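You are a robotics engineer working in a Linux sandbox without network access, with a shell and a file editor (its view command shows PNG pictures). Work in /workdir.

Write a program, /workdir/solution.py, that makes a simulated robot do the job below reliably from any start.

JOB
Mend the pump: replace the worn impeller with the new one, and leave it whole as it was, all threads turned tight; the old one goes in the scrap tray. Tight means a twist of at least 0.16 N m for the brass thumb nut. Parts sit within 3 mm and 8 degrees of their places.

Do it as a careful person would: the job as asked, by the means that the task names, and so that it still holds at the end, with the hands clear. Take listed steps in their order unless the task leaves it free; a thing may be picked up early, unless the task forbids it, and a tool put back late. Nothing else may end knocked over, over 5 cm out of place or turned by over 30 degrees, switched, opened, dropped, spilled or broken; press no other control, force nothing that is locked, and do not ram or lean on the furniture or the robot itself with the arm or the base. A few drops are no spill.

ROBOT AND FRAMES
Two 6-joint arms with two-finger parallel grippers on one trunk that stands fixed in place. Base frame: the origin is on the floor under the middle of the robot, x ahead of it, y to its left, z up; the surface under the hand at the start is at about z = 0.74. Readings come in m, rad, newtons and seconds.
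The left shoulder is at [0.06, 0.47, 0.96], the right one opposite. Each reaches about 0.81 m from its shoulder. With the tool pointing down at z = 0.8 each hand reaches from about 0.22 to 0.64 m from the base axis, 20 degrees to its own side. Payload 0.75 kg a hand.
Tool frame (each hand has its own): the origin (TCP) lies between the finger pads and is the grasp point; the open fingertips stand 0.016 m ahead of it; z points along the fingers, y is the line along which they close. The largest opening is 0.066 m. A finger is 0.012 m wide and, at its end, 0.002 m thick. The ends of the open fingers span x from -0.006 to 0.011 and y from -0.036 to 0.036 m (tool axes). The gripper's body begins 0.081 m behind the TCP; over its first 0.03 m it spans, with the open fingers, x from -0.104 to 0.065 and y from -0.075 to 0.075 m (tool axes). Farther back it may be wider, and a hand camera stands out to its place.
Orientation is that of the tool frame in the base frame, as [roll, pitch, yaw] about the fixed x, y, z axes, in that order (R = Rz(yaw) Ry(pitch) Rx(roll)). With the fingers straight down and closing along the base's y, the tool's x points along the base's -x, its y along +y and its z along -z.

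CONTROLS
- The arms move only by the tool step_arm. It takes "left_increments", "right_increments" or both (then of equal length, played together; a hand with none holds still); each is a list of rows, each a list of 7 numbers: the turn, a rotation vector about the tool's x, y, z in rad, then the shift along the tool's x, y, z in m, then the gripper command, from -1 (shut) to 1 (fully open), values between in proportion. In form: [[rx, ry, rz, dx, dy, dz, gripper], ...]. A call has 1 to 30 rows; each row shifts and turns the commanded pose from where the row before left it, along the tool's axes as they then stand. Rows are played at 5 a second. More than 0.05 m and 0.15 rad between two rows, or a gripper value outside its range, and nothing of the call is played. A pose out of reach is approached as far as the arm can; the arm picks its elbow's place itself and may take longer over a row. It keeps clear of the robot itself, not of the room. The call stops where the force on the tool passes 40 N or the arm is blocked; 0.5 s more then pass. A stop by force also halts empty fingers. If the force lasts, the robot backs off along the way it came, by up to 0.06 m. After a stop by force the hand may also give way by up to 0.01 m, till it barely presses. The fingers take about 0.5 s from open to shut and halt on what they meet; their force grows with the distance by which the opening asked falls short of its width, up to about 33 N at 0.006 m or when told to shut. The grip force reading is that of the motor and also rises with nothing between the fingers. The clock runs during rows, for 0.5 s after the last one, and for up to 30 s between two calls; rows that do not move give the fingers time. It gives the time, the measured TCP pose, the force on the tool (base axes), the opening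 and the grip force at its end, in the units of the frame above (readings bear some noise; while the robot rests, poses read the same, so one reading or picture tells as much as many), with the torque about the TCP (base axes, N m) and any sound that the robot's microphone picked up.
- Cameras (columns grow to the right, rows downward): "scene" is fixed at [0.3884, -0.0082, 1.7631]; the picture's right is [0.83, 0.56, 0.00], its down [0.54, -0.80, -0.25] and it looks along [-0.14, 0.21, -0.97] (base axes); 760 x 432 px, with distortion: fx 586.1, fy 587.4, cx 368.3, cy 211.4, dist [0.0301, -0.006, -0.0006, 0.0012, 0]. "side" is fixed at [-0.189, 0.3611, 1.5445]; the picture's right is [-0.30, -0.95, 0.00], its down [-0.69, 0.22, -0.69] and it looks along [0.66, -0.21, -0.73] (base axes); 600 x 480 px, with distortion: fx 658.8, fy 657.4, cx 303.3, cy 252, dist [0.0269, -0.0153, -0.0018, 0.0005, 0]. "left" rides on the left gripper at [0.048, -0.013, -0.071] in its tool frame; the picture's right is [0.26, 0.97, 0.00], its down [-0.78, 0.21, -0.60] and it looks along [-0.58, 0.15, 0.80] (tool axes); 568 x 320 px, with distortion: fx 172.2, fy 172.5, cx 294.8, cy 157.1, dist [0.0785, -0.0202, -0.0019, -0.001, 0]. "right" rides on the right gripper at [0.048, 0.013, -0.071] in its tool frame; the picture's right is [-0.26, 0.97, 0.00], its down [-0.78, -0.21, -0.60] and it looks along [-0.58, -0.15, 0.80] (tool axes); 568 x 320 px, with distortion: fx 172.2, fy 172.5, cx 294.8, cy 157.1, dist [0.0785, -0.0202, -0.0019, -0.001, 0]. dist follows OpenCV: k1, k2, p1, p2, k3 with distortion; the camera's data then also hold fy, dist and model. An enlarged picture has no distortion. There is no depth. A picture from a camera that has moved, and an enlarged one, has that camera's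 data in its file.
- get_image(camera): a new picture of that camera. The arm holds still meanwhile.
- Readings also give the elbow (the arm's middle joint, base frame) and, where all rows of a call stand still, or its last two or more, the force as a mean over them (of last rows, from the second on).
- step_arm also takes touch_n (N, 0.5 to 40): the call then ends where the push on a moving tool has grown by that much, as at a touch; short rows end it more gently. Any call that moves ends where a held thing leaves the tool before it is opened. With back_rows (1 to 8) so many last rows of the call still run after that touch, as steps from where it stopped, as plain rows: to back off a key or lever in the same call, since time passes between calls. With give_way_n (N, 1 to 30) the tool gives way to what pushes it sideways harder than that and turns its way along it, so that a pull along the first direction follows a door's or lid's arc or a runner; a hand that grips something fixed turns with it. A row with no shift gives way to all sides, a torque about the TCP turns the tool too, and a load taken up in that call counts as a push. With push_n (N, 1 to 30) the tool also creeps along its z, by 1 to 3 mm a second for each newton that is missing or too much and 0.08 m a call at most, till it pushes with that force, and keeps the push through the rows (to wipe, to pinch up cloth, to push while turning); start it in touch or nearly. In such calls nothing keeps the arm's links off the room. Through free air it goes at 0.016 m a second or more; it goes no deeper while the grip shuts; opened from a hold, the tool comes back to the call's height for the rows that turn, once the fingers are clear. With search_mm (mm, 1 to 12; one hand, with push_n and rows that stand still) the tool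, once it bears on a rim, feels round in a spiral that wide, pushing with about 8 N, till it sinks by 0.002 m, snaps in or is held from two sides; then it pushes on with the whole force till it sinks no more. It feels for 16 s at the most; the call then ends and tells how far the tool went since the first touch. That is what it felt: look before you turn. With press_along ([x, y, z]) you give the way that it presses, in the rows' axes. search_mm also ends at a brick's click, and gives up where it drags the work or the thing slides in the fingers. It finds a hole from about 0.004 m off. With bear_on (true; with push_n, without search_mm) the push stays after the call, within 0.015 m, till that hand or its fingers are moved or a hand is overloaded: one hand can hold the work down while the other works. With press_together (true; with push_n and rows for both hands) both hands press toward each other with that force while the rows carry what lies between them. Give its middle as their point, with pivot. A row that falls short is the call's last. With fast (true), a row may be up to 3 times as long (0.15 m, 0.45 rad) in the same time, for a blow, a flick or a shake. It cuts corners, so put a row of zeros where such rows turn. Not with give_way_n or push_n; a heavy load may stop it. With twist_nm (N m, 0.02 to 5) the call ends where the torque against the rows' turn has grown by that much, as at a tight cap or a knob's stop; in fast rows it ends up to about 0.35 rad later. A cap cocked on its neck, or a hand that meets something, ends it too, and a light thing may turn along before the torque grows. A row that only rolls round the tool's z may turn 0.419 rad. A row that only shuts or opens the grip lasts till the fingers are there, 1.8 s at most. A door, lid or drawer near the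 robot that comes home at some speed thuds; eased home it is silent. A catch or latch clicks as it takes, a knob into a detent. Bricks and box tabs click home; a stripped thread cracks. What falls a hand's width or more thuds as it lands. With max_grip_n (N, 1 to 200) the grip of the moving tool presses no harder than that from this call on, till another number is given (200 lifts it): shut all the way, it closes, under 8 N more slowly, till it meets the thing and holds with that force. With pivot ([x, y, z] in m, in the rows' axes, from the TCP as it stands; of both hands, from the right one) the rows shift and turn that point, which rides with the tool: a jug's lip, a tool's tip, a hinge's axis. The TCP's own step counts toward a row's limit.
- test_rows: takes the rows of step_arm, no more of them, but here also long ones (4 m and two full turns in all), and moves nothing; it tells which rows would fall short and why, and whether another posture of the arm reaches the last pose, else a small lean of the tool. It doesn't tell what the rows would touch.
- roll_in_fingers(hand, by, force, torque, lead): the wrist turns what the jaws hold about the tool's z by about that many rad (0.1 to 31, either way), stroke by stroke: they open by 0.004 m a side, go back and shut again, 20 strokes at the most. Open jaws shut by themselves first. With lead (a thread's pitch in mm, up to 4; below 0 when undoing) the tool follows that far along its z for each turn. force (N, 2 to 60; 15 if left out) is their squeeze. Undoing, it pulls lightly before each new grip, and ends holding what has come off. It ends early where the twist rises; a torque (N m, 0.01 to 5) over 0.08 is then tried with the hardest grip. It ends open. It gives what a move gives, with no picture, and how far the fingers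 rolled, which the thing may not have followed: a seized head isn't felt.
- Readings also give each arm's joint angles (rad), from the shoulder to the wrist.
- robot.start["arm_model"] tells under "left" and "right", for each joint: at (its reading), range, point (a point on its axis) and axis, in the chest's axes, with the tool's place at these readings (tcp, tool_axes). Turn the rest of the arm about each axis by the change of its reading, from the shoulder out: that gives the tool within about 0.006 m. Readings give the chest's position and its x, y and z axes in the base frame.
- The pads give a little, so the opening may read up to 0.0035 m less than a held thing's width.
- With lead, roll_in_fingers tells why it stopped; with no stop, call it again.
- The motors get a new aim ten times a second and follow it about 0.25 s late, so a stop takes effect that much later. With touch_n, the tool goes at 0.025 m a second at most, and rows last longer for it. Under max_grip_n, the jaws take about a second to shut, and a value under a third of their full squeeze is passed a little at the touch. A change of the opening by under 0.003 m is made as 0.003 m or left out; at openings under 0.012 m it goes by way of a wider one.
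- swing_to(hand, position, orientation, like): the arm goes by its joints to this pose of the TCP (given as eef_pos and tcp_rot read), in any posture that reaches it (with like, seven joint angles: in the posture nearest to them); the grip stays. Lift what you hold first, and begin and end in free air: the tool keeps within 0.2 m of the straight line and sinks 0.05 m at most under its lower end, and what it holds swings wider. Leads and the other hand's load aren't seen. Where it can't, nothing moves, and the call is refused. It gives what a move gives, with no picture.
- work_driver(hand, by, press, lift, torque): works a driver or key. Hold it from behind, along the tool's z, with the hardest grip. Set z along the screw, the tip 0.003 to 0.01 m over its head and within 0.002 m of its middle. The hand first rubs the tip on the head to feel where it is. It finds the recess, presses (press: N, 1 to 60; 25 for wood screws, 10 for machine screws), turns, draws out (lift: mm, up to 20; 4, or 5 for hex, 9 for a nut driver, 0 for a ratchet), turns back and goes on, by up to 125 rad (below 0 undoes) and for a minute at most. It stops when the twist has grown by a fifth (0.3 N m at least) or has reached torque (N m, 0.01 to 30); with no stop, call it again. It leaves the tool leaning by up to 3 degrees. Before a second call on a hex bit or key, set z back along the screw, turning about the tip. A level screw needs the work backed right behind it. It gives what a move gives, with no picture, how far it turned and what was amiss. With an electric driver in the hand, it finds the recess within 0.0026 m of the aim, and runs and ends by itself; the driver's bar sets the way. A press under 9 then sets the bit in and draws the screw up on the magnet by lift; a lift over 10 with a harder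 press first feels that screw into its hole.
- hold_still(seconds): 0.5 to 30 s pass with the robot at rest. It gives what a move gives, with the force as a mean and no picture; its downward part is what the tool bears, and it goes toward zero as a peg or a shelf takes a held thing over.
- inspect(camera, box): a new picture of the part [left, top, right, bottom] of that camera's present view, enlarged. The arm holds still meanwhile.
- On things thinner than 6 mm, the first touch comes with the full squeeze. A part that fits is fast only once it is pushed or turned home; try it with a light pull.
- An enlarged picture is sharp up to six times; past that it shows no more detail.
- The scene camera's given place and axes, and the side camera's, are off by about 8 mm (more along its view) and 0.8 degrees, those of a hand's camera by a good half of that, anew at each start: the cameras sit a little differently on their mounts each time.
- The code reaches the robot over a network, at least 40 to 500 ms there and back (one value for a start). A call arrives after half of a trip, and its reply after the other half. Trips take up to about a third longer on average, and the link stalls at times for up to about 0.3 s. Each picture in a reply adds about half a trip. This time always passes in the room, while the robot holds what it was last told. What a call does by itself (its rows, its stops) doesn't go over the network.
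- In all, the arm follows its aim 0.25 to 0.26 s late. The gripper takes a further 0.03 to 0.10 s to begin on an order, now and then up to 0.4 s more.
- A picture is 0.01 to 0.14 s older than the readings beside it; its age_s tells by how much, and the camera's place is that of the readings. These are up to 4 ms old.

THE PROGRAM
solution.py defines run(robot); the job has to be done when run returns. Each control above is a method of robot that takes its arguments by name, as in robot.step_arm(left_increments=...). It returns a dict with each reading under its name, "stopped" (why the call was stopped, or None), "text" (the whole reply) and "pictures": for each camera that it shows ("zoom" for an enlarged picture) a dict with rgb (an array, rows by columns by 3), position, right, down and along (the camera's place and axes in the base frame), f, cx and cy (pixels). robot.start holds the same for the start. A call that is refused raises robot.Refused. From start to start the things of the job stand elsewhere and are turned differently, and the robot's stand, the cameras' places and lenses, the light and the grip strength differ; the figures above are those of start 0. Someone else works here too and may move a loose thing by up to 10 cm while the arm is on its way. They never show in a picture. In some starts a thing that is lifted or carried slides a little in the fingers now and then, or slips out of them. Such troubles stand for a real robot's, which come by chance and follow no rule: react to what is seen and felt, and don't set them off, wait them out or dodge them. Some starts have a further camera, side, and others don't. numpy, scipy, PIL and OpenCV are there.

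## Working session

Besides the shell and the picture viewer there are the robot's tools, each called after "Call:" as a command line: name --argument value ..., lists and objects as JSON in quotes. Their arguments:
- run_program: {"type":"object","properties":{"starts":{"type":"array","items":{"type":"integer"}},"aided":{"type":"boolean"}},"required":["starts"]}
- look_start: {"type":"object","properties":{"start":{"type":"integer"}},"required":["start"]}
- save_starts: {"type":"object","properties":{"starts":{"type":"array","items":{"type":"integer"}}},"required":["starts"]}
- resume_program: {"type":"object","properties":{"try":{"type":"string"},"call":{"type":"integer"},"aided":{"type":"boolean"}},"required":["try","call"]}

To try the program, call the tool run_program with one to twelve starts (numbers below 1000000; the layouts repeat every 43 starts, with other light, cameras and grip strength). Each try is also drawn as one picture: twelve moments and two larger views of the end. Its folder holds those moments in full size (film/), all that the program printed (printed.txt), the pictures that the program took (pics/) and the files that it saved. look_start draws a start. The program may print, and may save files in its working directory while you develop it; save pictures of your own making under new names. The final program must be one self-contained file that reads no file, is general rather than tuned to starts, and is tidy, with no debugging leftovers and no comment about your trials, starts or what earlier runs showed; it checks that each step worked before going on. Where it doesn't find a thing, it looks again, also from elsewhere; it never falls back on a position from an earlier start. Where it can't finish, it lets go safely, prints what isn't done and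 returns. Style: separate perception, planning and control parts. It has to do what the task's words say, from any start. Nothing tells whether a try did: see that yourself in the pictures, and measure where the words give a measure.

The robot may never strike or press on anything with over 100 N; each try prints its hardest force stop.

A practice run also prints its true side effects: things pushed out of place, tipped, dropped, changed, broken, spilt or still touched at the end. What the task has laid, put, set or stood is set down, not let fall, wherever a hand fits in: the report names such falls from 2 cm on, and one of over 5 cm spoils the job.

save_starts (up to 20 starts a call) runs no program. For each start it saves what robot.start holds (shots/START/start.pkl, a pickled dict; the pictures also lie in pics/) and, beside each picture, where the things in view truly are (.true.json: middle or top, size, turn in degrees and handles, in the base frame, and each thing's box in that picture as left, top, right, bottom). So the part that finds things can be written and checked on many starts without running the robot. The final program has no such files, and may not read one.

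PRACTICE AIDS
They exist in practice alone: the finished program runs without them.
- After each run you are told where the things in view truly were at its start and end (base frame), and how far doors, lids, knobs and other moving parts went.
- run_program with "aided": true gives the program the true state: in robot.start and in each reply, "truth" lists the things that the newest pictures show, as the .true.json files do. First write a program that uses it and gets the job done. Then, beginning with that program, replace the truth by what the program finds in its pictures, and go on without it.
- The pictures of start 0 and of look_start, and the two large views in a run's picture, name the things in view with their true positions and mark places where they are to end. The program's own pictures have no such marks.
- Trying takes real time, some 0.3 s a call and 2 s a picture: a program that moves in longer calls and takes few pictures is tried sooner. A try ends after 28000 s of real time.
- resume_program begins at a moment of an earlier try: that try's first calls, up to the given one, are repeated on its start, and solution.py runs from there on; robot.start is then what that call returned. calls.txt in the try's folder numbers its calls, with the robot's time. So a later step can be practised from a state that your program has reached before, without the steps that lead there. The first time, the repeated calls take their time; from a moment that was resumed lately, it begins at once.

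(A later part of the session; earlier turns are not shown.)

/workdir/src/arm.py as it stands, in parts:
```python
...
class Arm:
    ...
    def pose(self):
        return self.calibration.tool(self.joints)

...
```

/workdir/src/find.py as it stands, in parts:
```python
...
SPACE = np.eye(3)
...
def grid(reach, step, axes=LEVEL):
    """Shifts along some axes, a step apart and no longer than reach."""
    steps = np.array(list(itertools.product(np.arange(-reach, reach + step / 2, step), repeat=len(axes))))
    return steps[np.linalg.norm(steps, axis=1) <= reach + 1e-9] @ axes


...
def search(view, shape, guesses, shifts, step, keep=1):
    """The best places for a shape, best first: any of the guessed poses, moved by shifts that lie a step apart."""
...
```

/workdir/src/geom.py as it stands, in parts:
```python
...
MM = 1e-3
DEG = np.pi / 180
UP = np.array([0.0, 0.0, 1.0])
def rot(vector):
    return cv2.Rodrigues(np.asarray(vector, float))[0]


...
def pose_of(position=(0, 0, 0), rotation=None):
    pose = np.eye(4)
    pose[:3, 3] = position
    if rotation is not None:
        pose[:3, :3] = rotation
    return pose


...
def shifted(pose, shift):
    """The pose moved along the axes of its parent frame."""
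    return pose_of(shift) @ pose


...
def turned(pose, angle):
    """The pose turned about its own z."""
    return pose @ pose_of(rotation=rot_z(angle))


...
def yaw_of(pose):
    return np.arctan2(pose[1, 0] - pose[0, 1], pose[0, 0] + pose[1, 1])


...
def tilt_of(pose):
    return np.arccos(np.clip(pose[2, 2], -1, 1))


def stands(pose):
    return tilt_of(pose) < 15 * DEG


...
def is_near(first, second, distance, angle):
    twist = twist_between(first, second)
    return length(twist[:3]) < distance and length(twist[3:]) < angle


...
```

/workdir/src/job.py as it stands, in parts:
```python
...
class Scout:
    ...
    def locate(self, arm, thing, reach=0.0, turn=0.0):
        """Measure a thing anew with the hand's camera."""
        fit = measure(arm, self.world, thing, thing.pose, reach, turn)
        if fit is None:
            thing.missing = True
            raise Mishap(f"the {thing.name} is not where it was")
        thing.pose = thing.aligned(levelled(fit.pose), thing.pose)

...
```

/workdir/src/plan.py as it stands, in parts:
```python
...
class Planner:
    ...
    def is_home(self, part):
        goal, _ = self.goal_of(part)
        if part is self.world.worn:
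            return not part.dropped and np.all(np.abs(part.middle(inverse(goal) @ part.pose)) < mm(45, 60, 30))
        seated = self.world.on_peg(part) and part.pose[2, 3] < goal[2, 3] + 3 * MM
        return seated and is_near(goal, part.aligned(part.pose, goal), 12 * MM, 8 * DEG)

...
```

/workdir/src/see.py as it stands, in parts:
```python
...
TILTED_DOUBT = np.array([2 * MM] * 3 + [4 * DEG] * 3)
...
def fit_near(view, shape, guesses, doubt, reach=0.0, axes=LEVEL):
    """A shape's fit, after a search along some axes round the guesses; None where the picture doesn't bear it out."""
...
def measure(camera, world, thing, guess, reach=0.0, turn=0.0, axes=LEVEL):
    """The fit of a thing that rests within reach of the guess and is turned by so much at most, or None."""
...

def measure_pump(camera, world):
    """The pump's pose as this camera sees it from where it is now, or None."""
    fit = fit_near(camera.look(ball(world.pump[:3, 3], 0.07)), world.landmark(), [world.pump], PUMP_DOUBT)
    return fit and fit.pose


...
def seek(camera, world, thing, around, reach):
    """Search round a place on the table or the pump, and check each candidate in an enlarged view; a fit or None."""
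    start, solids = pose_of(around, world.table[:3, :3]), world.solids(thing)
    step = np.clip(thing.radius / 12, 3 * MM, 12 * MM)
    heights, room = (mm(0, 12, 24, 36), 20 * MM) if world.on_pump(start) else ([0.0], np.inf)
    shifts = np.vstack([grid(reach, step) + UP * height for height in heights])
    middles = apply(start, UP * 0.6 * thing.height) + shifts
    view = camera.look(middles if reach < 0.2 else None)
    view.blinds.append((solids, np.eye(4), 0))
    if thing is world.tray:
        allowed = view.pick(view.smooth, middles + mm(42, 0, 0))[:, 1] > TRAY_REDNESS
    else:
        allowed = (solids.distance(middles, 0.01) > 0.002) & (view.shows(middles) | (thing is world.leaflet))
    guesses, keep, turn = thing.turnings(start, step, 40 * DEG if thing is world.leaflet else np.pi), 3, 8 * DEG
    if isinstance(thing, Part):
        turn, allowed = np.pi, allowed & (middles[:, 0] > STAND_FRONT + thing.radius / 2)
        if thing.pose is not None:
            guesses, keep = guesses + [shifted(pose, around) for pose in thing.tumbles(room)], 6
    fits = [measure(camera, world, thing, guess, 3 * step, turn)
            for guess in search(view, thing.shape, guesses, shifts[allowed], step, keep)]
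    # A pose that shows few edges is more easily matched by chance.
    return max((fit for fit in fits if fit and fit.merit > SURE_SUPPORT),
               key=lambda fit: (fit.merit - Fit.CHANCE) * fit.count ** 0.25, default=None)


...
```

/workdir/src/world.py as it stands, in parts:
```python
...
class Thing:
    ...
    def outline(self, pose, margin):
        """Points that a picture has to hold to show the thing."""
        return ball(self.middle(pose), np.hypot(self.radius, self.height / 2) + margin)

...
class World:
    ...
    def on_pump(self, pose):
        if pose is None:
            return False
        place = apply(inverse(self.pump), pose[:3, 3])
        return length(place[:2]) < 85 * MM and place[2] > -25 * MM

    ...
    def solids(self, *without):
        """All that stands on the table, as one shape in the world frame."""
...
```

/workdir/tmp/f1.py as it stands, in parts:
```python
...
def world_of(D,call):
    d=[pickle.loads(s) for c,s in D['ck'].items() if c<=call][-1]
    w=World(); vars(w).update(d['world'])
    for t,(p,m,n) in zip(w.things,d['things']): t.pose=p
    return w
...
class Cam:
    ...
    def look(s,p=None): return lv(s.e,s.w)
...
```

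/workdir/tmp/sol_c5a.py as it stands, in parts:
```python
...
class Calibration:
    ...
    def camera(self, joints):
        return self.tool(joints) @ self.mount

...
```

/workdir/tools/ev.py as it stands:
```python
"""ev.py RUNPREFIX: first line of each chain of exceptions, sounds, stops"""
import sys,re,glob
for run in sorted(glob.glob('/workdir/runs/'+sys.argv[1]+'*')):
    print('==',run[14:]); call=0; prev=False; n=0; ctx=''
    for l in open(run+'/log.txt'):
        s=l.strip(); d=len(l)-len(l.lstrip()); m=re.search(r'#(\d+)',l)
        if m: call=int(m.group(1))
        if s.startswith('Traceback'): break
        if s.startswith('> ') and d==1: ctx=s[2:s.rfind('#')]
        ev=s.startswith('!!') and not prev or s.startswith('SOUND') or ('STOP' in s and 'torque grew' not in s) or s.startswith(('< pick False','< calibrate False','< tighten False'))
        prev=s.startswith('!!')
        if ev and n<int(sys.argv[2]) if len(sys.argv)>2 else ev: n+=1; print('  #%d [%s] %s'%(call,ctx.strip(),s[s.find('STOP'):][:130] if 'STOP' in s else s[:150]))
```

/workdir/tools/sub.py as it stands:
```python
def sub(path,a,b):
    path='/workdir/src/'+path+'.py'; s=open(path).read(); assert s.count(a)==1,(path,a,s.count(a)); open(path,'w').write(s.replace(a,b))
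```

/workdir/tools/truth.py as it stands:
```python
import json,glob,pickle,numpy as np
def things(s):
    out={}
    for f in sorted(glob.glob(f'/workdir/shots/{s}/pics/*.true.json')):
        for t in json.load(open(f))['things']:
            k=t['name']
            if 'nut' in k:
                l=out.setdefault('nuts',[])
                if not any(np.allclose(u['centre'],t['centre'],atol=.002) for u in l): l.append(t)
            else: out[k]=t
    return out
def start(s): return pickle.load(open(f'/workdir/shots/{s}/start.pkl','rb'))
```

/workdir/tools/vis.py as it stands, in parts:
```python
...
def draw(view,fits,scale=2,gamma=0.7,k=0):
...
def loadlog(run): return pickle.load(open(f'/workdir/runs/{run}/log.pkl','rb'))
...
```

View /workdir/tmp/v.png

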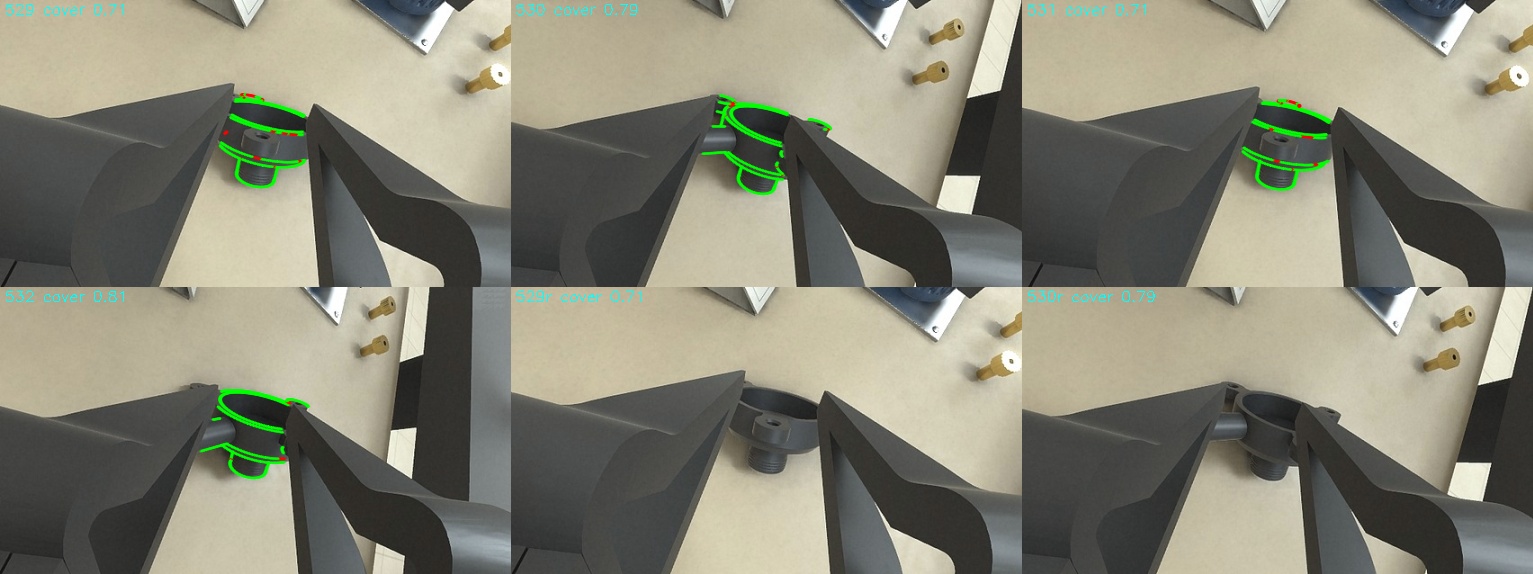

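```bash
cd /workdir && for r in "109 761 900" "110 672 800"; do set -- $r; python tools/lg.py 033_start$1 $2 $3 | grep -v "travel\|stow" | cut -c1-130 | awk '!/fit [0-9]+ cover sup 0\.[0-3]/' | head -48; echo; done
```

```text
   SOUND DROP cover from [376. -26. 895.] r 23 [([0.362, -0.023, 0.879], 13)]
   !! set_down Mishap dropped
  !! deliver Mishap dropped
 !! bring Mishap dropped
> back_off  #763
> find  cover #766
 > seek scene  cover [ 0.376 -0.025  0.74 ] 0.15 #778
  fit 582 cover sup 0.46 n 222 m 0.37  [367.0 -12.5 784.3 y-55 t121.9] moved [-1.9  0.4 -0.1  2.   0.6 -1.1]
 < seek None 52s
 > seek side  cover [ 0.376 -0.025  0.74 ] 0.15 #785
  fit 585 cover sup 0.43 n 972 m 0.43  [524.4 8.9 789.2 y-21 t134.3] moved [ 0.7  1.5 -0.6  0.7 -1.1 -0. ]
  fit 586 cover sup 0.45 n 1128 m 0.45  [269.8 -14.0 788.9 y132 t52.1] moved [ 1.2  1.  -0.2 -0.4  0.1 -0.2]
  fit 588 cover sup 0.48 n 960 m 0.47  [533.2 -34.6 789.4 y-31 t134.3] moved [ 0.4  0.3 -0.3  0.3 -1.2 -0.3]
  fit 589 cover sup 0.41 n 1141 m 0.41  [268.7 -34.1 789.0 y-157 t51.7] moved [ 0.1 -1.  -0.1  0.8 -0.3  2.2]
  fit 590 cover sup 0.54 n 1207 m 0.54  [211.0 -2.4 789.3 y128 t50.6] moved [-0.2  0.5  0.2  0.2 -1.4  0.4]
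 < seek None 48s
 > seek scene  cover [ 0.376 -0.049  0.844] 0.07 #792
  fit 591 cover sup 0.45 n 1172 m 0.45  [364.7 -28.5 855.9 y-21 t0.8] moved [-0.  -0.2 -0.1  0.3 -0.7  0.4]
  fit 592 cover sup 0.44 n 1171 m 0.44  [364.6 -29.5 861.1 y-21 t1.0] moved [  1.4   3.4 -18.9   0.4  -1.    0.4]
  fit 593 cover sup 0.46 n 1161 m 0.46  [366.7 -35.0 879.2 y-23 t18.4] moved [-1.1  2.5 -3.9  5.8  5.3  3.2]
 < seek None 38s
 > seek side  cover [ 0.376 -0.049  0.844] 0.07 #799
  fit 599 cover sup 0.42 n 1156 m 0.42  [397.4 -21.8 916.3 y-48 t51.0] moved [-0.4  0.1  1.2 -1.  -1.3 -2. ]
  fit 600 cover sup 0.41 n 1191 m 0.41  [381.3 -3.0 927.9 y-38 t50.7] moved [ 0.1 -0.6  0.8 -0.6 -1.5 -1. ]
  fit 602 cover sup 0.40 n 1203 m 0.40  [405.6 -57.8 914.3 y-16 t52.0] moved [ 0.2  1.9 -0.8  2.2  0.6  2.5]
 < seek None 36s
 > seek left  cover [ 0.376 -0.025  0.74 ] 0.15 #808
  fit 603 cover sup 0.60 n 671 m 0.50  [398.8 -3.6 791.7 y-61 t131.0] moved [-1.5  0.8  1.9 -1.1  2.  -0.8]
 < seek None 37s
 > seek left  cover [ 0.376 -0.025  0.74 ] 0.15 #817
  fit 609 cover sup 0.41 n 636 m 0.41  [356.0 63.7 762.4 y-68 t28.1] moved [-1.1 -0.1 -2.3  2.1  1.4  1.3]
  fit 610 cover sup 0.40 n 539 m 0.39  [392.6 69.8 764.4 y-47 t28.5] moved [ 3.7 -1.5 -0.3  2.4 -2.7  0.8]
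  fit 614 cover sup 0.47 n 1010 m 0.45  [366.9 32.2 758.8 y-125 t24.1] moved [-0.8 -1.3  1.3 -2.3  0.3 -3.7]
 < seek None 26s
 > seek right  cover [ 0.376 -0.025  0.74 ] 0.15 #829
  fit 616 cover sup 0.40 n 282 m 0.36  [340.6 -40.9 787.8 y123 t121.9] moved [-0.6 -3.2  3.2  2.9  0.3 -3.2]
 < seek None 28s
 > seek right  cover [ 0.376 -0.025  0.74 ] 0.15 #839
  fit 621 cover sup 0.45 n 499 m 0.42  [294.4 -29.7 785.5 y72 t50.2] moved [-0.7 -1.5 -1.6  1.1 -1.5 -0.9]
  fit 625 cover sup 0.45 n 755 m 0.42  [348.2 -23.4 790.6 y-121 t49.2] moved [ 1.4 -2.7 -2.9  1.7  2.4 -1.8]
 < seek None 30s
 > seek right  cover [ 0.376 -0.049  0.844] 0.07 #848
  fit 627 cover sup 0.40 n 798 m 0.39  [365.3 -18.6 848.1 y151 t0.7] moved [-0.9 -2.3  4.1  0.1 -0.7  1.8]
  fit 628 cover sup 0.43 n 913 m 0.43  [355.7 -38.2 868.5 y-18 t0.9] moved [-1.4 -2.3  0.5 -0.8 -0.4 -1.5]
  fit 629 cover sup 0.43 n 832 m 0.42  [352.4 -59.4 876.0 y-111 t22.2] moved [-0.2 -0.6  6.3  3.8 -0.5 -4.1]
  fit 631 cover sup 0.40 n 988 m 0.39  [364.2 -30.2 866.9 y-27 t24.2] moved [-2.1 -0.4 -1.   2.8  4.2  0.9]
 < seek None 27s
 > seek right  cover [ 0.376 -0.049  0.844] 0.07 #857

   SOUND DROP cover from [404. 234. 897.] r 82 [([0.517, 0.259, 0.774], 9)]
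   !! set_down Mishap dropped
  !! deliver Mishap dropped
 !! bring Mishap dropped
> back_off  #674
> find  cover #677
 > seek scene  cover [0.404 0.234 0.74 ] 0.15 #689
  fit 338 cover sup 0.47 n 1161 m 0.47  [515.9 255.4 745.0 y-134 t3.4] moved [-1.4 -2.2  5.  -3.4  0.  -0.5]
 < seek None 55s
 > seek side  cover [0.404 0.234 0.74 ] 0.15 #696
  fit 344 cover sup 0.44 n 910 m 0.44  [517.3 265.5 740.6 y-141 t1.9] moved [ 0.  -2.8  0.6 -1.9  0.4  1.5]
 < seek None 51s
 > seek scene  cover [0.382 0.155 0.844] 0.07 #703
 < seek None 38s
 > seek side  cover [0.382 0.155 0.844] 0.07 #710
 < seek None 39s
 > seek left  cover [0.404 0.234 0.74 ] 0.15 #719
  fit 362 cover sup 0.55 n 1025 m 0.54  [376.8 262.8 785.6 y114 t51.7] moved [ 0.  -1.8 -1.4 -0.3  1.5 -0.7]
  fit 363 cover sup 0.49 n 1104 m 0.48  [399.1 265.4 785.8 y-146 t49.9] moved [-1.9 -2.2 -1.3 -2.1  1.9 -0. ]
  fit 364 cover sup 0.40 n 693 m 0.40  [407.6 230.0 787.9 y-166 t133.9] moved [ 1.2 -2.8 -1.9 -0.9  0.5 -0.5]
  fit 365 cover sup 0.52 n 777 m 0.46  [423.4 194.4 786.5 y126 t121.3] moved [0.7 1.6 1.9 2.6 2.7 0.1]
  fit 366 cover sup 0.41 n 887 m 0.40  [482.9 301.8 776.0 y114 t48.1] moved [-0.7 -3.7  0.5 -3.4 -2.  -1.9]
  fit 367 cover sup 0.47 n 507 m 0.41  [347.4 219.7 774.5 y69 t45.8] moved [ 1.3  0.3 -1.  -3.4 -7.3 -3.6]
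 < seek None 45s
 > seek left  cover [0.404 0.234 0.74 ] 0.15 #730
 < seek None 39s
 > seek right  cover [0.404 0.234 0.74 ] 0.15 #743
  fit 374 cover sup 0.45 n 485 m 0.41  [519.6 265.1 740.6 y-144 t1.1] moved [-2.3 -3.2  0.6 -0.5  1.   3.8]
  fit 377 cover sup 0.40 n 900 m 0.39  [497.4 287.4 796.4 y-149 t175.8] moved [-1.8  5.5  0.4 -3.5  2.3 -1.4]
 < seek None 42s
 > seek right  cover [0.404 0.234 0.74 ] 0.15 #752
  fit 385 cover sup 0.46 n 558 m 0.40  [401.4 225.0 781.7 y67 t33.6] moved [ 4.2 -2.5  3.8 -4.4 -4.9 -0.1]
 < seek None 41s
 > seek right  cover [0.382 0.155 0.844] 0.07 #760
  fit 387 cover sup 0.42 n 1017 m 0.41  [421.1 113.3 874.0 y119 t39.4] moved [ 1.5  2.6 -0.4  0.6  1.2 -1.6]
  fit 388 cover sup 0.44 n 1012 m 0.43  [398.6 121.5 898.2 y-158 t34.6] moved [ 0.2 -1.2 -0.2  1.8 -5.   1.8]
  fit 390 cover sup 0.43 n 612 m 0.42  [394.6 89.8 884.9 y151 t39.1] moved [-2.3 -1.1  1.7 -1.  -0.1 -0.2]
  fit 391 cover sup 0.41 n 713 m 0.41  [405.1 130.2 876.7 y53 t38.6] moved [ 1.3  1.  -1.6  0.4  0.5  0.8]
 < seek None 33s
 > seek right  cover [0.382 0.155 0.844] 0.07 #768
 < seek None 32s
 > seek left  cover [0.382 0.155 0.844] 0.07 #780
 < seek None 23s
 > seek left  cover [0.382 0.155 0.844] 0.07 #789
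  fit 404 cover sup 0.44 n 650 m 0.44  [413.1 138.1 883.3 y9 t38.1] moved [ 1.9 -0.7  1.7 -1.  -1.5 -1.2]
  fit 405 cover sup 0.45 n 681 m 0.43  [428.8 113.5 844.3 y-6 t0.6] moved [-2.1 -1.6  0.3 -0.1 -0.6 -2.5]
  fit 406 cover sup 0.53 n 1040 m 0.52  [362.6 145.8 877.5 y141 t23.6] moved [-4.8  3.5  1.7 -1.9 -1.6  1.3]
  fit 407 cover sup 0.43 n 753 m 0.42  [396.2 119.9 856.2 y-92 t0.3] moved [-1.5  0.2  0.2  0.3  0.1 -1.7]
```

```bash
cd /workdir && python tools/ev.py 033_start107 | sed -E 's/Carry\([^)]*\)//; s/; the commanded.*//' | cut -c1-130; grep -l "" runs/030_*/printed.txt | head -0; for s in 100 101 105; do python tools/ev.py 033_start$s | grep -c heard; done; python tools/lg.py 033_start107 1250 1330 | grep -v "stow" | cut -c1-130 | awk '!/fit [0-9]+ cover sup 0\.[0-5]/' | head -60
```

```text
== 033_start107
  #628 [bring  right nut True] SOUND heard: thud
  #629 [bring  right nut True] SOUND DROP right nut from [365. -43. 871.] r 71 [([0.42, -0.151, 0.756], 0), ([0.454, 0.15, 0.756],
  #629 [bring  right nut True] !! set_down Mishap dropped
  #676 [deliver  ] SOUND DROP cover from [394.  97. 906.] r 73 [([0.226, 0.215, 0.768], 0)]
  #676 [deliver  ] !! set_down Mishap dropped
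  #864 [deliver  ] SOUND heard: thud
  #865 [deliver  ] SOUND DROP worn impeller from [406.  -3. 883.] r 32 [([0.237, -0.259, 0.754], 0)]
  #865 [deliver  ] !! lay_in_tray Mishap dropped
  #1152 [deliver  ] SOUND heard: thud
  #1153 [deliver  ] SOUND DROP new impeller from [267.  53. 858.] r 124 [([0.25, 0.03, 0.754], 0)]
  #1153 [deliver  ] !! slide_on Mishap dropped
  #1257 [deliver  ] SOUND DROP cover from [304. 155. 882.] r 156 [([0.284, 0.14, 0.768], 0)]
  #1257 [deliver  ] !! slide_on Mishap dropped
  #1331 [pick  far nut ] !! locate Mishap the far nut is not where it was
  #1523 [deliver  ] SOUND DROP left nut from [451. 155. 799.] r 145 [([0.431, 0.0, 0.874], 0), ([0.454, 0.15, 0.756], 0), ([0.294,
  #1523 [deliver  ] !! slide_on Mishap dropped
  #1627 [deliver  ] SOUND heard: thud
  #1628 [deliver  ] SOUND DROP right nut from [315. -22. 886.] r 87 [([0.431, 0.0, 0.874], 0), ([0.357, 0.047, 0.874], 0), ([0.282
  #1628 [deliver  ] !! set_down Mishap dropped
2
2
2
   > locate  left cover #1250
    fit 668 cover sup 0.70 n 679 m 0.60  [229.2 241.3 740.4 y136 t0.4] moved [ 0.  -0.1  0.3  0.3  0.2  0.2]
  truth black pump cov (0.228, 0.214, 0.78) 46.0 1
  truth black pump cov (0.226, 0.216, 0.804) 46.0 0
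  fit 669 cover sup 0.70 n 631 m 0.59  [229.0 242.4 775.8 y137 t0.9] moved [ 0.7 -0.3 -0.9  0.3  0.4  0.1]
  fit 670 cover sup 0.70 n 631 m 0.58  [229.0 242.4 775.8 y137 t0.9] moved [-0.3  0.6 -0.1  0.3  0.4  0.1]
 < pick True 6s
 > deliver  Carry(2.122 left [-8.2 0.0 54.3 y180 t150.0] 0.0315 True None) #1255
  > landing  left  #1255
  < landing [388.4 24.2 844.0 y1 t0.0]
  > slide_on  left [388.4 24.2 844.0 y1 t0.0] #1255
   truth black pump cov (0.284, 0.14, 0.768) -6.0 0
   SOUND DROP cover from [304. 155. 882.] r 156 [([0.284, 0.14, 0.768], 0)]
   !! slide_on Mishap dropped
  !! deliver Mishap dropped
 !! bring Mishap dropped
> back_off  #1259
> find  cover #1262
  > travel  left [276.7 508.2 1060.0 y10 t180.0] 0.02 #1262
 > seek scene  cover [0.304 0.155 0.74 ] 0.15 #1264
  fit 671 cover sup 0.77 n 1198 m 0.77  [292.3 168.4 738.8 y85 t0.1] moved [ 1.   0.5 -1.2 -0.1  0.  -1.2]
 < seek 0.77 [292.3 168.4 738.8 y85 t0.1] 40s
 > second_look  cover [292.3 168.4 738.8 y85 t0.0] #1271
  > travel  left [271.1 189.6 866.8 y-45 t180.0] 0.025 #1271
  fit 677 cover sup 0.71 n 1064 m 0.70  [292.2 168.7 739.7 y85 t0.4] moved [-0.1  0.3  0.9  0.3  0.3 -0. ]
 < second_look 0.71 [292.2 168.7 739.7 y85 t0.4] 14s
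< find None 55s
> bring  cover #1275
 > carry  cover False #1275
 < carry Carry(0.8204 left [0.4 -0.6 57.4 y-60 t165.0] 0.0315 True None)
 > pick  cover Carry(0.8204 left [0.4 -0.6 57.4 y-60 t165.0] 0.0315 True None) #1275
  > travel  left [292.8 169.0 842.1 y25 t165.0] 0.02 #1276
  > locate  left cover 0.018 3.142 #1277
   fit 678 cover sup 0.73 n 873 m 0.68  [291.8 168.2 739.9 y85 t0.2] moved [-0.4 -0.5  0.2 -0.2  0.1 -0. ]
  > come_down  left cover [0.4 -0.6 57.4 y-60 t165.0] #1278
   > locate  left cover #1286
    fit 679 cover sup 0.70 n 761 m 0.64  [292.0 168.3 740.0 y85 t0.2] moved [ 0.2  0.1  0.1 -0.2  0.1 -0. ]
  truth black pump cov (0.285, 0.14, 0.778) -5.0 0
  truth black pump cov (0.286, 0.14, 0.805) -5.0 0
  fit 680 cover sup 0.71 n 727 m 0.63  [294.2 167.6 777.4 y85 t0.7] moved [-0.1  0.3 -0.4 -0.3 -0.1  0.1]
  fit 681 cover sup 0.71 n 727 m 0.63  [294.2 167.6 777.4 y85 t0.7] moved [-0.1  0.3 -0.4 -0.3 -0.1  0.1]
 < pick True 6s
 > deliver  Carry(0.8204 left [0.4 -0.6 57.4 y-60 t165.0] 0.0315 True None) #1291
  > landing  left  #1291
  < landing [388.4 24.2 844.0 y1 t0.0]
  > slide_on  left [388.4 24.2 844.0 y1 t0.0] #1291
   > travel  left [388.5 22.9 947.2 y-59 t165.3] 0.02 #1291
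    truth black pump cov (0.316, 0.078, 0.912) -40.0 5
    truth black pump cov (0.374, 0.002, 0.914) -90.0 0
   fit 682 cover sup 0.69 n 726 m 0.62  [388.3 26.3 886.1 y1 t0.8] moved [-0.2  0.3  0.1  0.3  0.2  0.2]
   fit 683 cover sup 0.69 n 726 m 0.62  [388.3 26.3 886.1 y1 t0.8] moved [-0.2  0.3  0.1  0.3  0.2  0.2]
   truth black pump cov (0.375, 0.001, 0.895) -90.0 0
   fit 684 cover sup 0.66 n 726 m 0.60  [388.6 24.0 869.5 y1 t0.2] moved [ 0.1 -0.   0.1 -0.1 -0.1 -0. ]
   fit 685 cover sup 0.66 n 726 m 0.60  [388.6 24.0 869.5 y1 t0.2] moved [ 0.1 -0.   0.1 -0.1 -0.1 -0. ]
   fit 686 pump sup 0.80 n 156 m 0.41  [388.5 24.2 844.5 y1 t0.1] moved [ 0.1  0.   0.5 -0.  -0.1 -0.1]
   > lower left [388.5 24.2 844.5 y1 t0.1] #1299
    truth black pump cov (0.375, 0.001, 0.887) -90.0 0
    truth black pump cov (0.374, 0.0, 0.876) -90.0 0
   < lower -0.0008625
   > release  left cover #1313
```

```bash
cd /workdir && python tools/lg.py 033_start107 1628 1730 | grep -v "stow\|travel" | cut -c1-130 | awk '!/fit [0-9]+ nut sup/' | head -70; head -3 runs/033_start107/calls.txt | cut -c1-200
```

```text
    SOUND DROP right nut from [315. -22. 886.] r 87 [([0.431, 0.0, 0.874], 0), ([0.357, 0.047, 0.874], 0), ([0.282, -0.038, 0.75],
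    !! set_down Mishap dropped
   !! put_by Mishap dropped
  !! deliver Mishap dropped
 !! bring Mishap dropped
> back_off  #1630
> find  right nut #1633
 > seek scene  right nut [ 0.314 -0.022  0.74 ] 0.15 #1635
 < seek 0.85 [286.1 0.2 747.4 y-71 t77.2] 27s
 > second_look  right nut [286.1 0.2 747.4 y-71 t77.2] #1642
 < second_look 0.73 [286.0 1.0 747.8 y-71 t77.0] 7s
< find None 34s
> bring  right nut #1647
 > righting  right nut #1647
 < righting Carry(10.88 right [-6.1 -1.3 37.1 y15 t135.0] 0.0216 False None)
 > pick  right nut Carry(10.88 right [-6.1 -1.3 37.1 y15 t135.0] 0.0216 False None) #1647
  > locate  right right nut 0.018 3.142 #1654
  > come_down  right right nut [-6.1 -1.3 37.1 y15 t135.0] #1655
   > locate  right right nut #1664
  truth brass thumb nu (0.282, -0.038, 0.762) 45.0 78
  truth brass thumb nu (0.282, -0.038, 0.786) 45.0 78
 < pick True 4s
 > deliver  Carry(10.88 right [-6.1 -1.3 37.1 y15 t135.0] 0.0216 False None) #1669
  > put_by  right #1669
   > any_spot  right #1670
    > landing  right   #1670
    < landing [348.4 -127.8 740.0 y-30 t0.0]
   < any_spot [348.4 -127.8 740.0 y-30 t0.0]
   > set_down  right [348.4 -127.8 740.0 y-30 t0.0] #1670
     truth brass thumb nu (0.259, -0.128, 0.805) 103.0 40
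     truth brass thumb nu (0.431, 0.0, 0.874) 136.0 0
     truth brass thumb nu (0.338, -0.15, 0.788) 127.0 1
    truth brass thumb nu (0.357, 0.047, 0.874) 9.0 0
    truth brass thumb nu (0.337, -0.153, 0.761) 127.0 0
    > lower right [348.4 -127.8 740.0 y-30 t0.0] #1675
    < lower 4.233e-05
    > release  right right nut #1679
     > locate  right right nut 0.006 0.2618 #1682
 > carry  right nut False #1683
 < carry Carry(0.1602 right [0.4 1.6 39.0 y75 t170.0] 0.0216 True None)
 > pick  right nut Carry(0.1602 right [0.4 1.6 39.0 y75 t170.0] 0.0216 True None) #1683
  > locate  right right nut 0.018 3.142 #1686
  > come_down  right right nut [0.4 1.6 39.0 y75 t170.0] #1687
   > locate  right right nut #1696
 < pick True
 > deliver  Carry(0.1602 right [0.4 1.6 39.0 y75 t170.0] 0.0216 True None) #1701
  > landing  right  #1701
  < landing [367.0 -23.2 858.0 y-14 t0.0]
  > slide_on  right [367.0 -23.2 858.0 y-14 t0.0] #1701
    truth brass thumb nu (0.355, -0.046, 0.904) 143.0 0
   truth brass thumb nu (0.357, -0.047, 0.885) 143.0 0
   fit 920 pump sup 0.77 n 745 m 0.51  [388.5 24.4 843.5 y1 t0.1] moved [ 0.1  0.2 -0.5  0.1 -0.1 -0.1]
   fit 923 pump sup 0.76 n 735 m 0.51  [388.5 24.3 843.7 y1 t0.1] moved [ 0.1  0.  -0.3  0.1 -0.1 -0. ]
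   fit 926 pump sup 0.76 n 751 m 0.51  [388.5 24.3 843.7 y1 t0.1] moved [ 0.1  0.1 -0.3  0.1 -0.1 -0.1]
   > lower right [367.0 -23.1 857.6 y-14 t0.1] #1717
    truth brass thumb nu (0.357, -0.047, 0.874) 142.0 0
   < lower 0.001643
   > release  right right nut #1722
    truth brass thumb nu (0.431, 0.0, 0.874) 136.0 0
    > locate  right right nut 0.006 0.2618 #1725
< bring None 13s
1 6.8 s step_arm
2 13.1 s step_arm
3 17.5 s step_arm
```

```bash
cd /workdir && python tools/lg.py 033_start104 660 860 | grep -E "righting C|any_spot \[|truth worn|< pick F|!!|lower -?[0-9]" | cut -c1-130 | head -60; python tools/lg.py 033_start104 1675 1740 | grep -E "righting C|any_spot \[|truth worn|< pick F|!!|lower -?[0-9]" | cut -c1-130 | head -30
```

```text
  < righting Carry(37.35 right [-5.3 -1.9 -6.3 y-160 t50.0] 0.0548 False None)
 < righting Carry(37.35 right [-5.3 -1.9 -6.3 y-160 t50.0] 0.0548 False None)
  truth worn impeller (0.469, -0.11, 0.767) 50.0 136
  truth worn impeller (0.469, -0.11, 0.793) 50.0 136
   < any_spot [248.6 -131.4 766.0 y-40 t135.6]
     truth worn impeller (0.367, -0.117, 0.902) 48.0 135
     truth worn impeller (0.274, -0.153, 0.787) 47.0 136
    truth worn impeller (0.275, -0.155, 0.763) 46.0 136
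    < lower -6.459e-05
 < righting Carry(36.15 right [-9.9 -3.4 -0.0 y19 t55.0] 0.0548 False None)
   < any_spot [248.7 -131.5 766.2 y-41 t136.5]
    < lower 0.0002838
 < righting Carry(36.19 right [-9.8 -3.5 -0.0 y20 t55.0] 0.0548 False None)
   < any_spot [248.6 -131.4 766.0 y-39 t135.6]
    < lower 0.0005102
 < righting Carry(36.09 right [-9.8 -3.6 -0.0 y20 t55.0] 0.0548 False None)
   < any_spot [248.7 -131.4 766.1 y-39 t135.9]
    < lower 0.000225
 !! bring Mishap the worn impeller does not get to its place
 < righting Carry(37.85 right [-4.2 -2.4 -6.8 y-151 t45.0] 0.0548 False None)
   < any_spot [488.6 -323.3 765.9 y-30 t135.3]
     truth worn impeller (0.426, -0.236, 0.829) 45.0 136
     truth worn impeller (0.514, -0.345, 0.784) 46.0 135
    truth worn impeller (0.514, -0.346, 0.761) 46.0 135
    < lower 0.0008079
 < righting Carry(16.53 right [-9.2 -5.2 5.6 y29 t85.0] 0.0548 False None)
  truth worn impeller (0.516, -0.345, 0.792) 45.0 136
   < any_spot [568.5 -260.6 760.1 y30 t45.9]
     truth worn impeller (0.568, -0.272, 0.814) 103.0 83
     truth worn impeller (0.594, -0.264, 0.8) 137.0 46
    truth worn impeller (0.596, -0.266, 0.778) 128.0 46
     truth worn impeller (0.596, -0.266, 0.77) 127.0 46
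    < lower -0.001195
     truth worn impeller (0.588, -0.281, 0.754) 117.0 0
      !! locate Mishap the worn impeller is not where it was
     !! release Mishap the worn impeller is not where it was
    !! set_down Mishap the worn impeller is not where it was
   !! put_by Mishap the worn impeller is not where it was
  !! deliver Mishap the worn impeller is not where it was
 !! bring Mishap the worn impeller is not where it was
```

```bash
cd /workdir && cat tmp/p4.py; cat tmp/p1.py | head -40; cat tmp/f1.py | head -40
```

```text
from p1 import *
rng=np.random.default_rng(int(sys.argv[1]))
for s in map(int,sys.argv[2:]):
    w,p=setup(s); p.keep_room_for_cover(); o=[]
    for n in w.nuts: n.pose=raised(n.pose,.006); bring(p,n,o,True)
    for trial in range(6):
        n=[w.cover,w.cover,w.cover,w.new,w.new,w.nuts[0]][trial]; home=n.pose; out=[]; t0=time.time()
        rest=n.rests[-1] if rng.random()<.15 else (125,rng.choice([60,-60,130,-130])) if n is w.cover else n.rests[0]
        obs=w.solids(n); obs.block((-0.3,-.65,0),(.175,.65,.83))
        while True:
            h=rng.uniform(0,6.3); q=shifted(n.resting(rot_z(h+rng.normal()*.6)@rot([0,rest[0]*DEG,0])@rot_z(-rest[1]*DEG)),w.table[:3,3]+polar(rng.uniform(.07,.17),h))
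            if obs.distance(apply(q,n.corners)+UP*.005,.01).min()>.0003: break
        n.pose=q
        out.append('%s t%.0f %s r%.0f'%(n.name[:3],tilt_of(n.pose)/DEG,(n.middle(n.pose)[:2]*100).round(),length((n.middle(q)-w.table[:3,3])[:2])*1e3))
        for i in range(5):
            if tilt_of(n.pose)<n.tipping_tilt: break
            c=p.righting(n)
            if c is None: out.append('NONE'); break
            out.append('%s w%.0f lean%.0f/%.0f c%.1f'%(c.arm.side[0],c.width*1e3,180-tilt_of(n.pose@c.grasp)/DEG,np.arcsin((n.pose@c.grasp)[2,1])/DEG,c.cost))
            if not leg(p,n,c,out): break
            out.append('-> t%.0f'%(tilt_of(n.pose)/DEG))
        print(s,' '.join(x for x in out if x!='any'),'%.0fs'%(time.time()-t0),flush=True); n.pose=home
import sys,time; sys.path[:0]=['/workdir/src','/workdir/tools']
import pickle
from job import *
from truth import things,start
np.set_printoptions(suppress=True,precision=3,linewidth=200)
D=pickle.load(open('/workdir/tmp/stowed.pkl','rb'))
class R: pass
def setup(s):
    st=start(s); t=things(s); r=R(); r.start=st; arms=[Arm(r,x) for x in ('left','right')]
    for a in arms: a.joints=a.chain.inverse(stowed(a))
    w=World(); w.place_pump(t['worn impeller']['centre'][:2],(t['worn impeller']['yaw']+90)*DEG)
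    P=lambda k,o=90:pose_of([*t[k]['centre'][:2],.74],rot_z((t[k]['yaw']+o)*DEG))
    w.tray.pose=P('scrap tray'); w.new.pose=P('new impeller')
    if 'spa pump leaflet' in t: w.leaflet.pose=P('spa pump leaflet')
    if s in D:
        v=D[s][0]; v.blinds=[]; w.cells,w.room=map_table(v,w.table[:3,3])
    else:
        g=np.arange(-27,28)*.016; w.cells=w.table[:3,3]+np.stack(np.meshgrid(g,g,[0]),-1).reshape(-1,3); w.room=w.cells[:,0]-.21
    return w,Planner(w,arms)
def go(p,arm,goal,out):
    for a in p.arms:
        if a is not arm and not is_near(a.pose,stowed(a),.01,.1): 
            if (p.route(a,stowed(a),.02) or p.route(a,stowed(a),.01)) is None: out.append('NOSTOW')
            a.joints=a.chain.inverse(stowed(a))
    path=p.route(arm,goal,.02) or p.route(arm,goal,.01)
    if path is None: out.append('NOROUTE')
    elif arm.chain.room(np.array(path)).min()<.03: out.append('LIMIT%.2f'%arm.chain.room(np.array(path)).min())
    arm.joints=arm.calibration.joints(goal)
def leg(p,part,c,out):
    a=c.arm; a.width=c.width; a.opening=a.asked_opening=c.width+.011; go(p,a,raised(part.pose@c.grasp,HOVER),out)
    a.joints=a.calibration.joints(part.pose@c.grasp); a.take(part,apply(c.grasp,PADS[:3,3])); a.joints=a.calibration.joints(raised(a.pose,.035)); a.opening=c.width; a.asked_opening=0
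    if c.direct:
        g,ways=p.goal_of(part); pose=p.landing(a,[turned(g,t) for t in YAWS[::24//ways]])
    else: pose=None if c.spot is None else p.landing(a,[c.spot])
    if pose is None: pose=p.any_spot(a); out.append('any')
    if pose is None: out.append('NOSPOT'); a.load=None; return False
    go(p,a,raised(pose,.04)@inverse(a.hold),out); part.pose=pose; a.load=None; a.opening=a.asked_opening=c.width+.011; return True
def lean(c): return round(np.degrees(np.arctan2(c.grasp[2,0]*-1,-c.grasp[2,2])))
def bring(p,part,out,park=False):
    for i in range(4):
# offline: seek fallen parts in logged pictures
import sys; sys.path[:0]=['/workdir/src','/workdir/tools']
from vis import *
import see
from see import *
import time,glob,re
def world_of(D,call):
    d=[pickle.loads(s) for c,s in D['ck'].items() if c<=call][-1]
    w=World(); vars(w).update(d['world'])
    for t,(p,m,n) in zip(w.things,d['things']): t.pose=p
    return w
def lv(e,w=0.066):
    e=dict(e); e['rgb']=cv2.imdecode(e['jpg'],1); v=logview(e)
    if e['tool'] is not None: v.blinds=[(finger_shape(w),e['tool'],1.2*MM)]
    v.tool=e['tool']
    return v
class Cam:
    def __init__(s,e,w=.043): s.e,s.w=e,w
    def look(s,p=None): return lv(s.e,s.w)
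_fs=see.fit_shape; FITS=[]
def fs(*a): f=_fs(*a); FITS.append(f); return f
see.fit_shape=fs
CASES=[('34',720,'cover',[80,83,87,90],0),('36',608,'cover',[91,95,98],0),('40',520,'cover',[85],0),('44',436,'nut',[64,60,62],1),('38',782,'worn',[136,137,138],1),('37',658,'cover',[230,231,235],1)]
if __name__=='__main__':
    ims=[]
    for r,call,name,ks,onp in CASES:
        if sys.argv[1:] and r not in sys.argv[1:]: continue
        D=loadlog('029_start'+r); w=world_of(D,call); th=w.nuts[1] if name=='nut' else getattr(w,name)
        for k in ks:
            FITS.clear(); t=time.time(); c=Cam(D['log'][k],{'nut':.033,'worn':.029,'cover':.043}[name])
            f=seek(c,w,th,(w.pump if onp else w.table)[:3,3],.07 if onp else .15)
            top=sorted(FITS,key=lambda f:-f.merit); g=f or top[0]
            print(r,k,'hand' if D['log'][k]['tool'] is not None else 'fixed','OK ' if f else 'no ',(th.middle(g.pose)*1e3).round(1),'tilt %.0f'%(tilt_of(g.pose)/DEG),'sup %.2f'%g.support,["%.2f@%d"%(x.merit,FITS.index(x)) for x in top[:5]],'%.0fs'%(time.time()-t),flush=True)
            ims.append(cv2.resize(draw(g.searches[0].view,[g],1,.8),(426,240),interpolation=cv2.INTER_AREA))
    ims+=[ims[0]*0]*(-len(ims)%4)
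    cv2.imwrite('/workdir/tmp/v.png',np.vstack([np.hstack(ims[i:i+4]) for i in range(0,len(ims),4)]))
```

```bash
cd /workdir && python - <<'E'
import sys; sys.path.insert(0,'tools')
from sub import sub
sub('job','''        self.scout.locate(arm, part, 18 * MM, np.pi)
        if not is_near(believed''','''        self.scout.locate(arm, part, 18 * MM, np.pi if stands(believed) else 15 * DEG)
        if not is_near(believed''')
sub('job','''            if not self.world.on_pump(part.pose) if park else self.planner.is_home(part):
''','''            if self.planner.is_parked(part) if park else self.planner.is_home(part):
''')
sub('plan','''    def obstacles(self, arm, *without):''','''    def is_parked(self, part):
        """Whether a part is off the pump; a cover that fell may hide something, so it has to be set down anew."""
        return not (self.world.on_pump(part.pose) or (part is self.world.cover and part.dropped))

    def obstacles(self, arm, *without):''')
sub('world','''    def tumbles(self, room):''','''    def leanings(self, pose):
        """The poses to try in a search for the part propped up on something, with its middle where it is."""
        middle, tilts = self.middle(pose), grid(16 * DEG, 5 * DEG)
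        return [pose_of(middle, rot(tilt) @ pose[:3, :3]) @ pose_of(-UP * self.height / 2) for tilt in tilts]

    def tumbles(self, room):''')
E
grep -n "^from\|^import" src/world.py src/see.py
```

```text
src/world.py:1:from find import *
src/see.py:1:from world import *
```

```bash
cd /workdir && python - <<'E'
import sys; sys.path.insert(0,'tools')
from sub import sub
sub('see','''    fits = [measure(camera, world, thing, guess, 3 * step, turn)
            for guess in search(view, thing.shape, guesses, shifts[allowed], step, keep)]
''','''    guesses = search(view, thing.shape, guesses, shifts[allowed], step, keep)
    fits = [measure(camera, world, thing, guess, 3 * step, turn) for guess in guesses]
    if thing is world.cover:
        fits += [measure_propped(camera, world, thing, guess) for guess in guesses if stands(guess)]
''')
sub('see','''def measure_pump(camera, world):''','''def measure_propped(camera, world, part, guess):
    """The fit of a part that stands about like the guess, but propped up on something; or None."""
    view = camera.look(part.outline(guess, 20 * MM))
    view.blinds.append((world.solids(part), np.eye(4), 0))
    return fit_near(view, part.shape, part.leanings(guess), TILTED_DOUBT, 15 * MM, SPACE)


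def measure_pump(camera, world):''')
E
cat > tmp/f2.py <<'E'
from f1 import *
ims=[]
for r,call,ks in (('109',760,[591,592,627,628]),('110',670,[338,344,374])):
    D=loadlog('033_start'+r); w=world_of(D,call); th=w.cover
    for k in ks:
        e=D['log'][k]; c=Cam(e,.066); g=e['guess']; FITS.clear(); t=time.time()
        g=turned(shifted(g,np.random.default_rng(k).uniform(-.003,.003,3)),4*DEG)
        f=measure_propped(c,w,th,g); h=FITS[-1]
        print(r,k,f is not None,(th.middle(h.pose)*1e3).round(1),'tilt %.0f yaw %.0f'%(tilt_of(h.pose)/DEG,yaw_of(h.pose)/DEG),'sup %.2f m %.2f'%(h.support,h.merit),'was %.2f'%e['support'],'%.0fs'%(time.time()-t),flush=True)
        ims.append(cv2.resize(draw(h.searches[0].view,[h],1,.8),(426,240),interpolation=cv2.INTER_AREA))
ims+=[ims[0]*0]*(-len(ims)%4)
cv2.imwrite('/workdir/tmp/v.png',np.vstack([np.hstack(ims[i:i+4]) for i in range(0,len(ims),4)]))
E
cd tmp && python f2.py
```

```text
109 591 True [363.  -23.9 879.7] tilt 13 yaw -22 sup 0.68 m 0.68 was 0.45 3s
109 592 True [362.9 -24.8 884.4] tilt 13 yaw -22 sup 0.66 m 0.66 was 0.44 3s
109 627 True [363.1 -23.8 879.8] tilt 13 yaw 151 sup 0.59 m 0.57 was 0.40 3s
109 628 True [363.2 -23.8 879.8] tilt 13 yaw -15 sup 0.60 m 0.59 was 0.43 3s
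110 338 True [518.6 259.7 770.9] tilt 9 yaw -134 sup 0.67 m 0.67 was 0.47 3s
110 344 True [516.6 262.7 770.6] tilt 8 yaw -134 sup 0.72 m 0.71 was 0.44 3s
110 374 True [518.5 260.8 773.4] tilt 8 yaw -138 sup 0.74 m 0.60 was 0.45 2s
```

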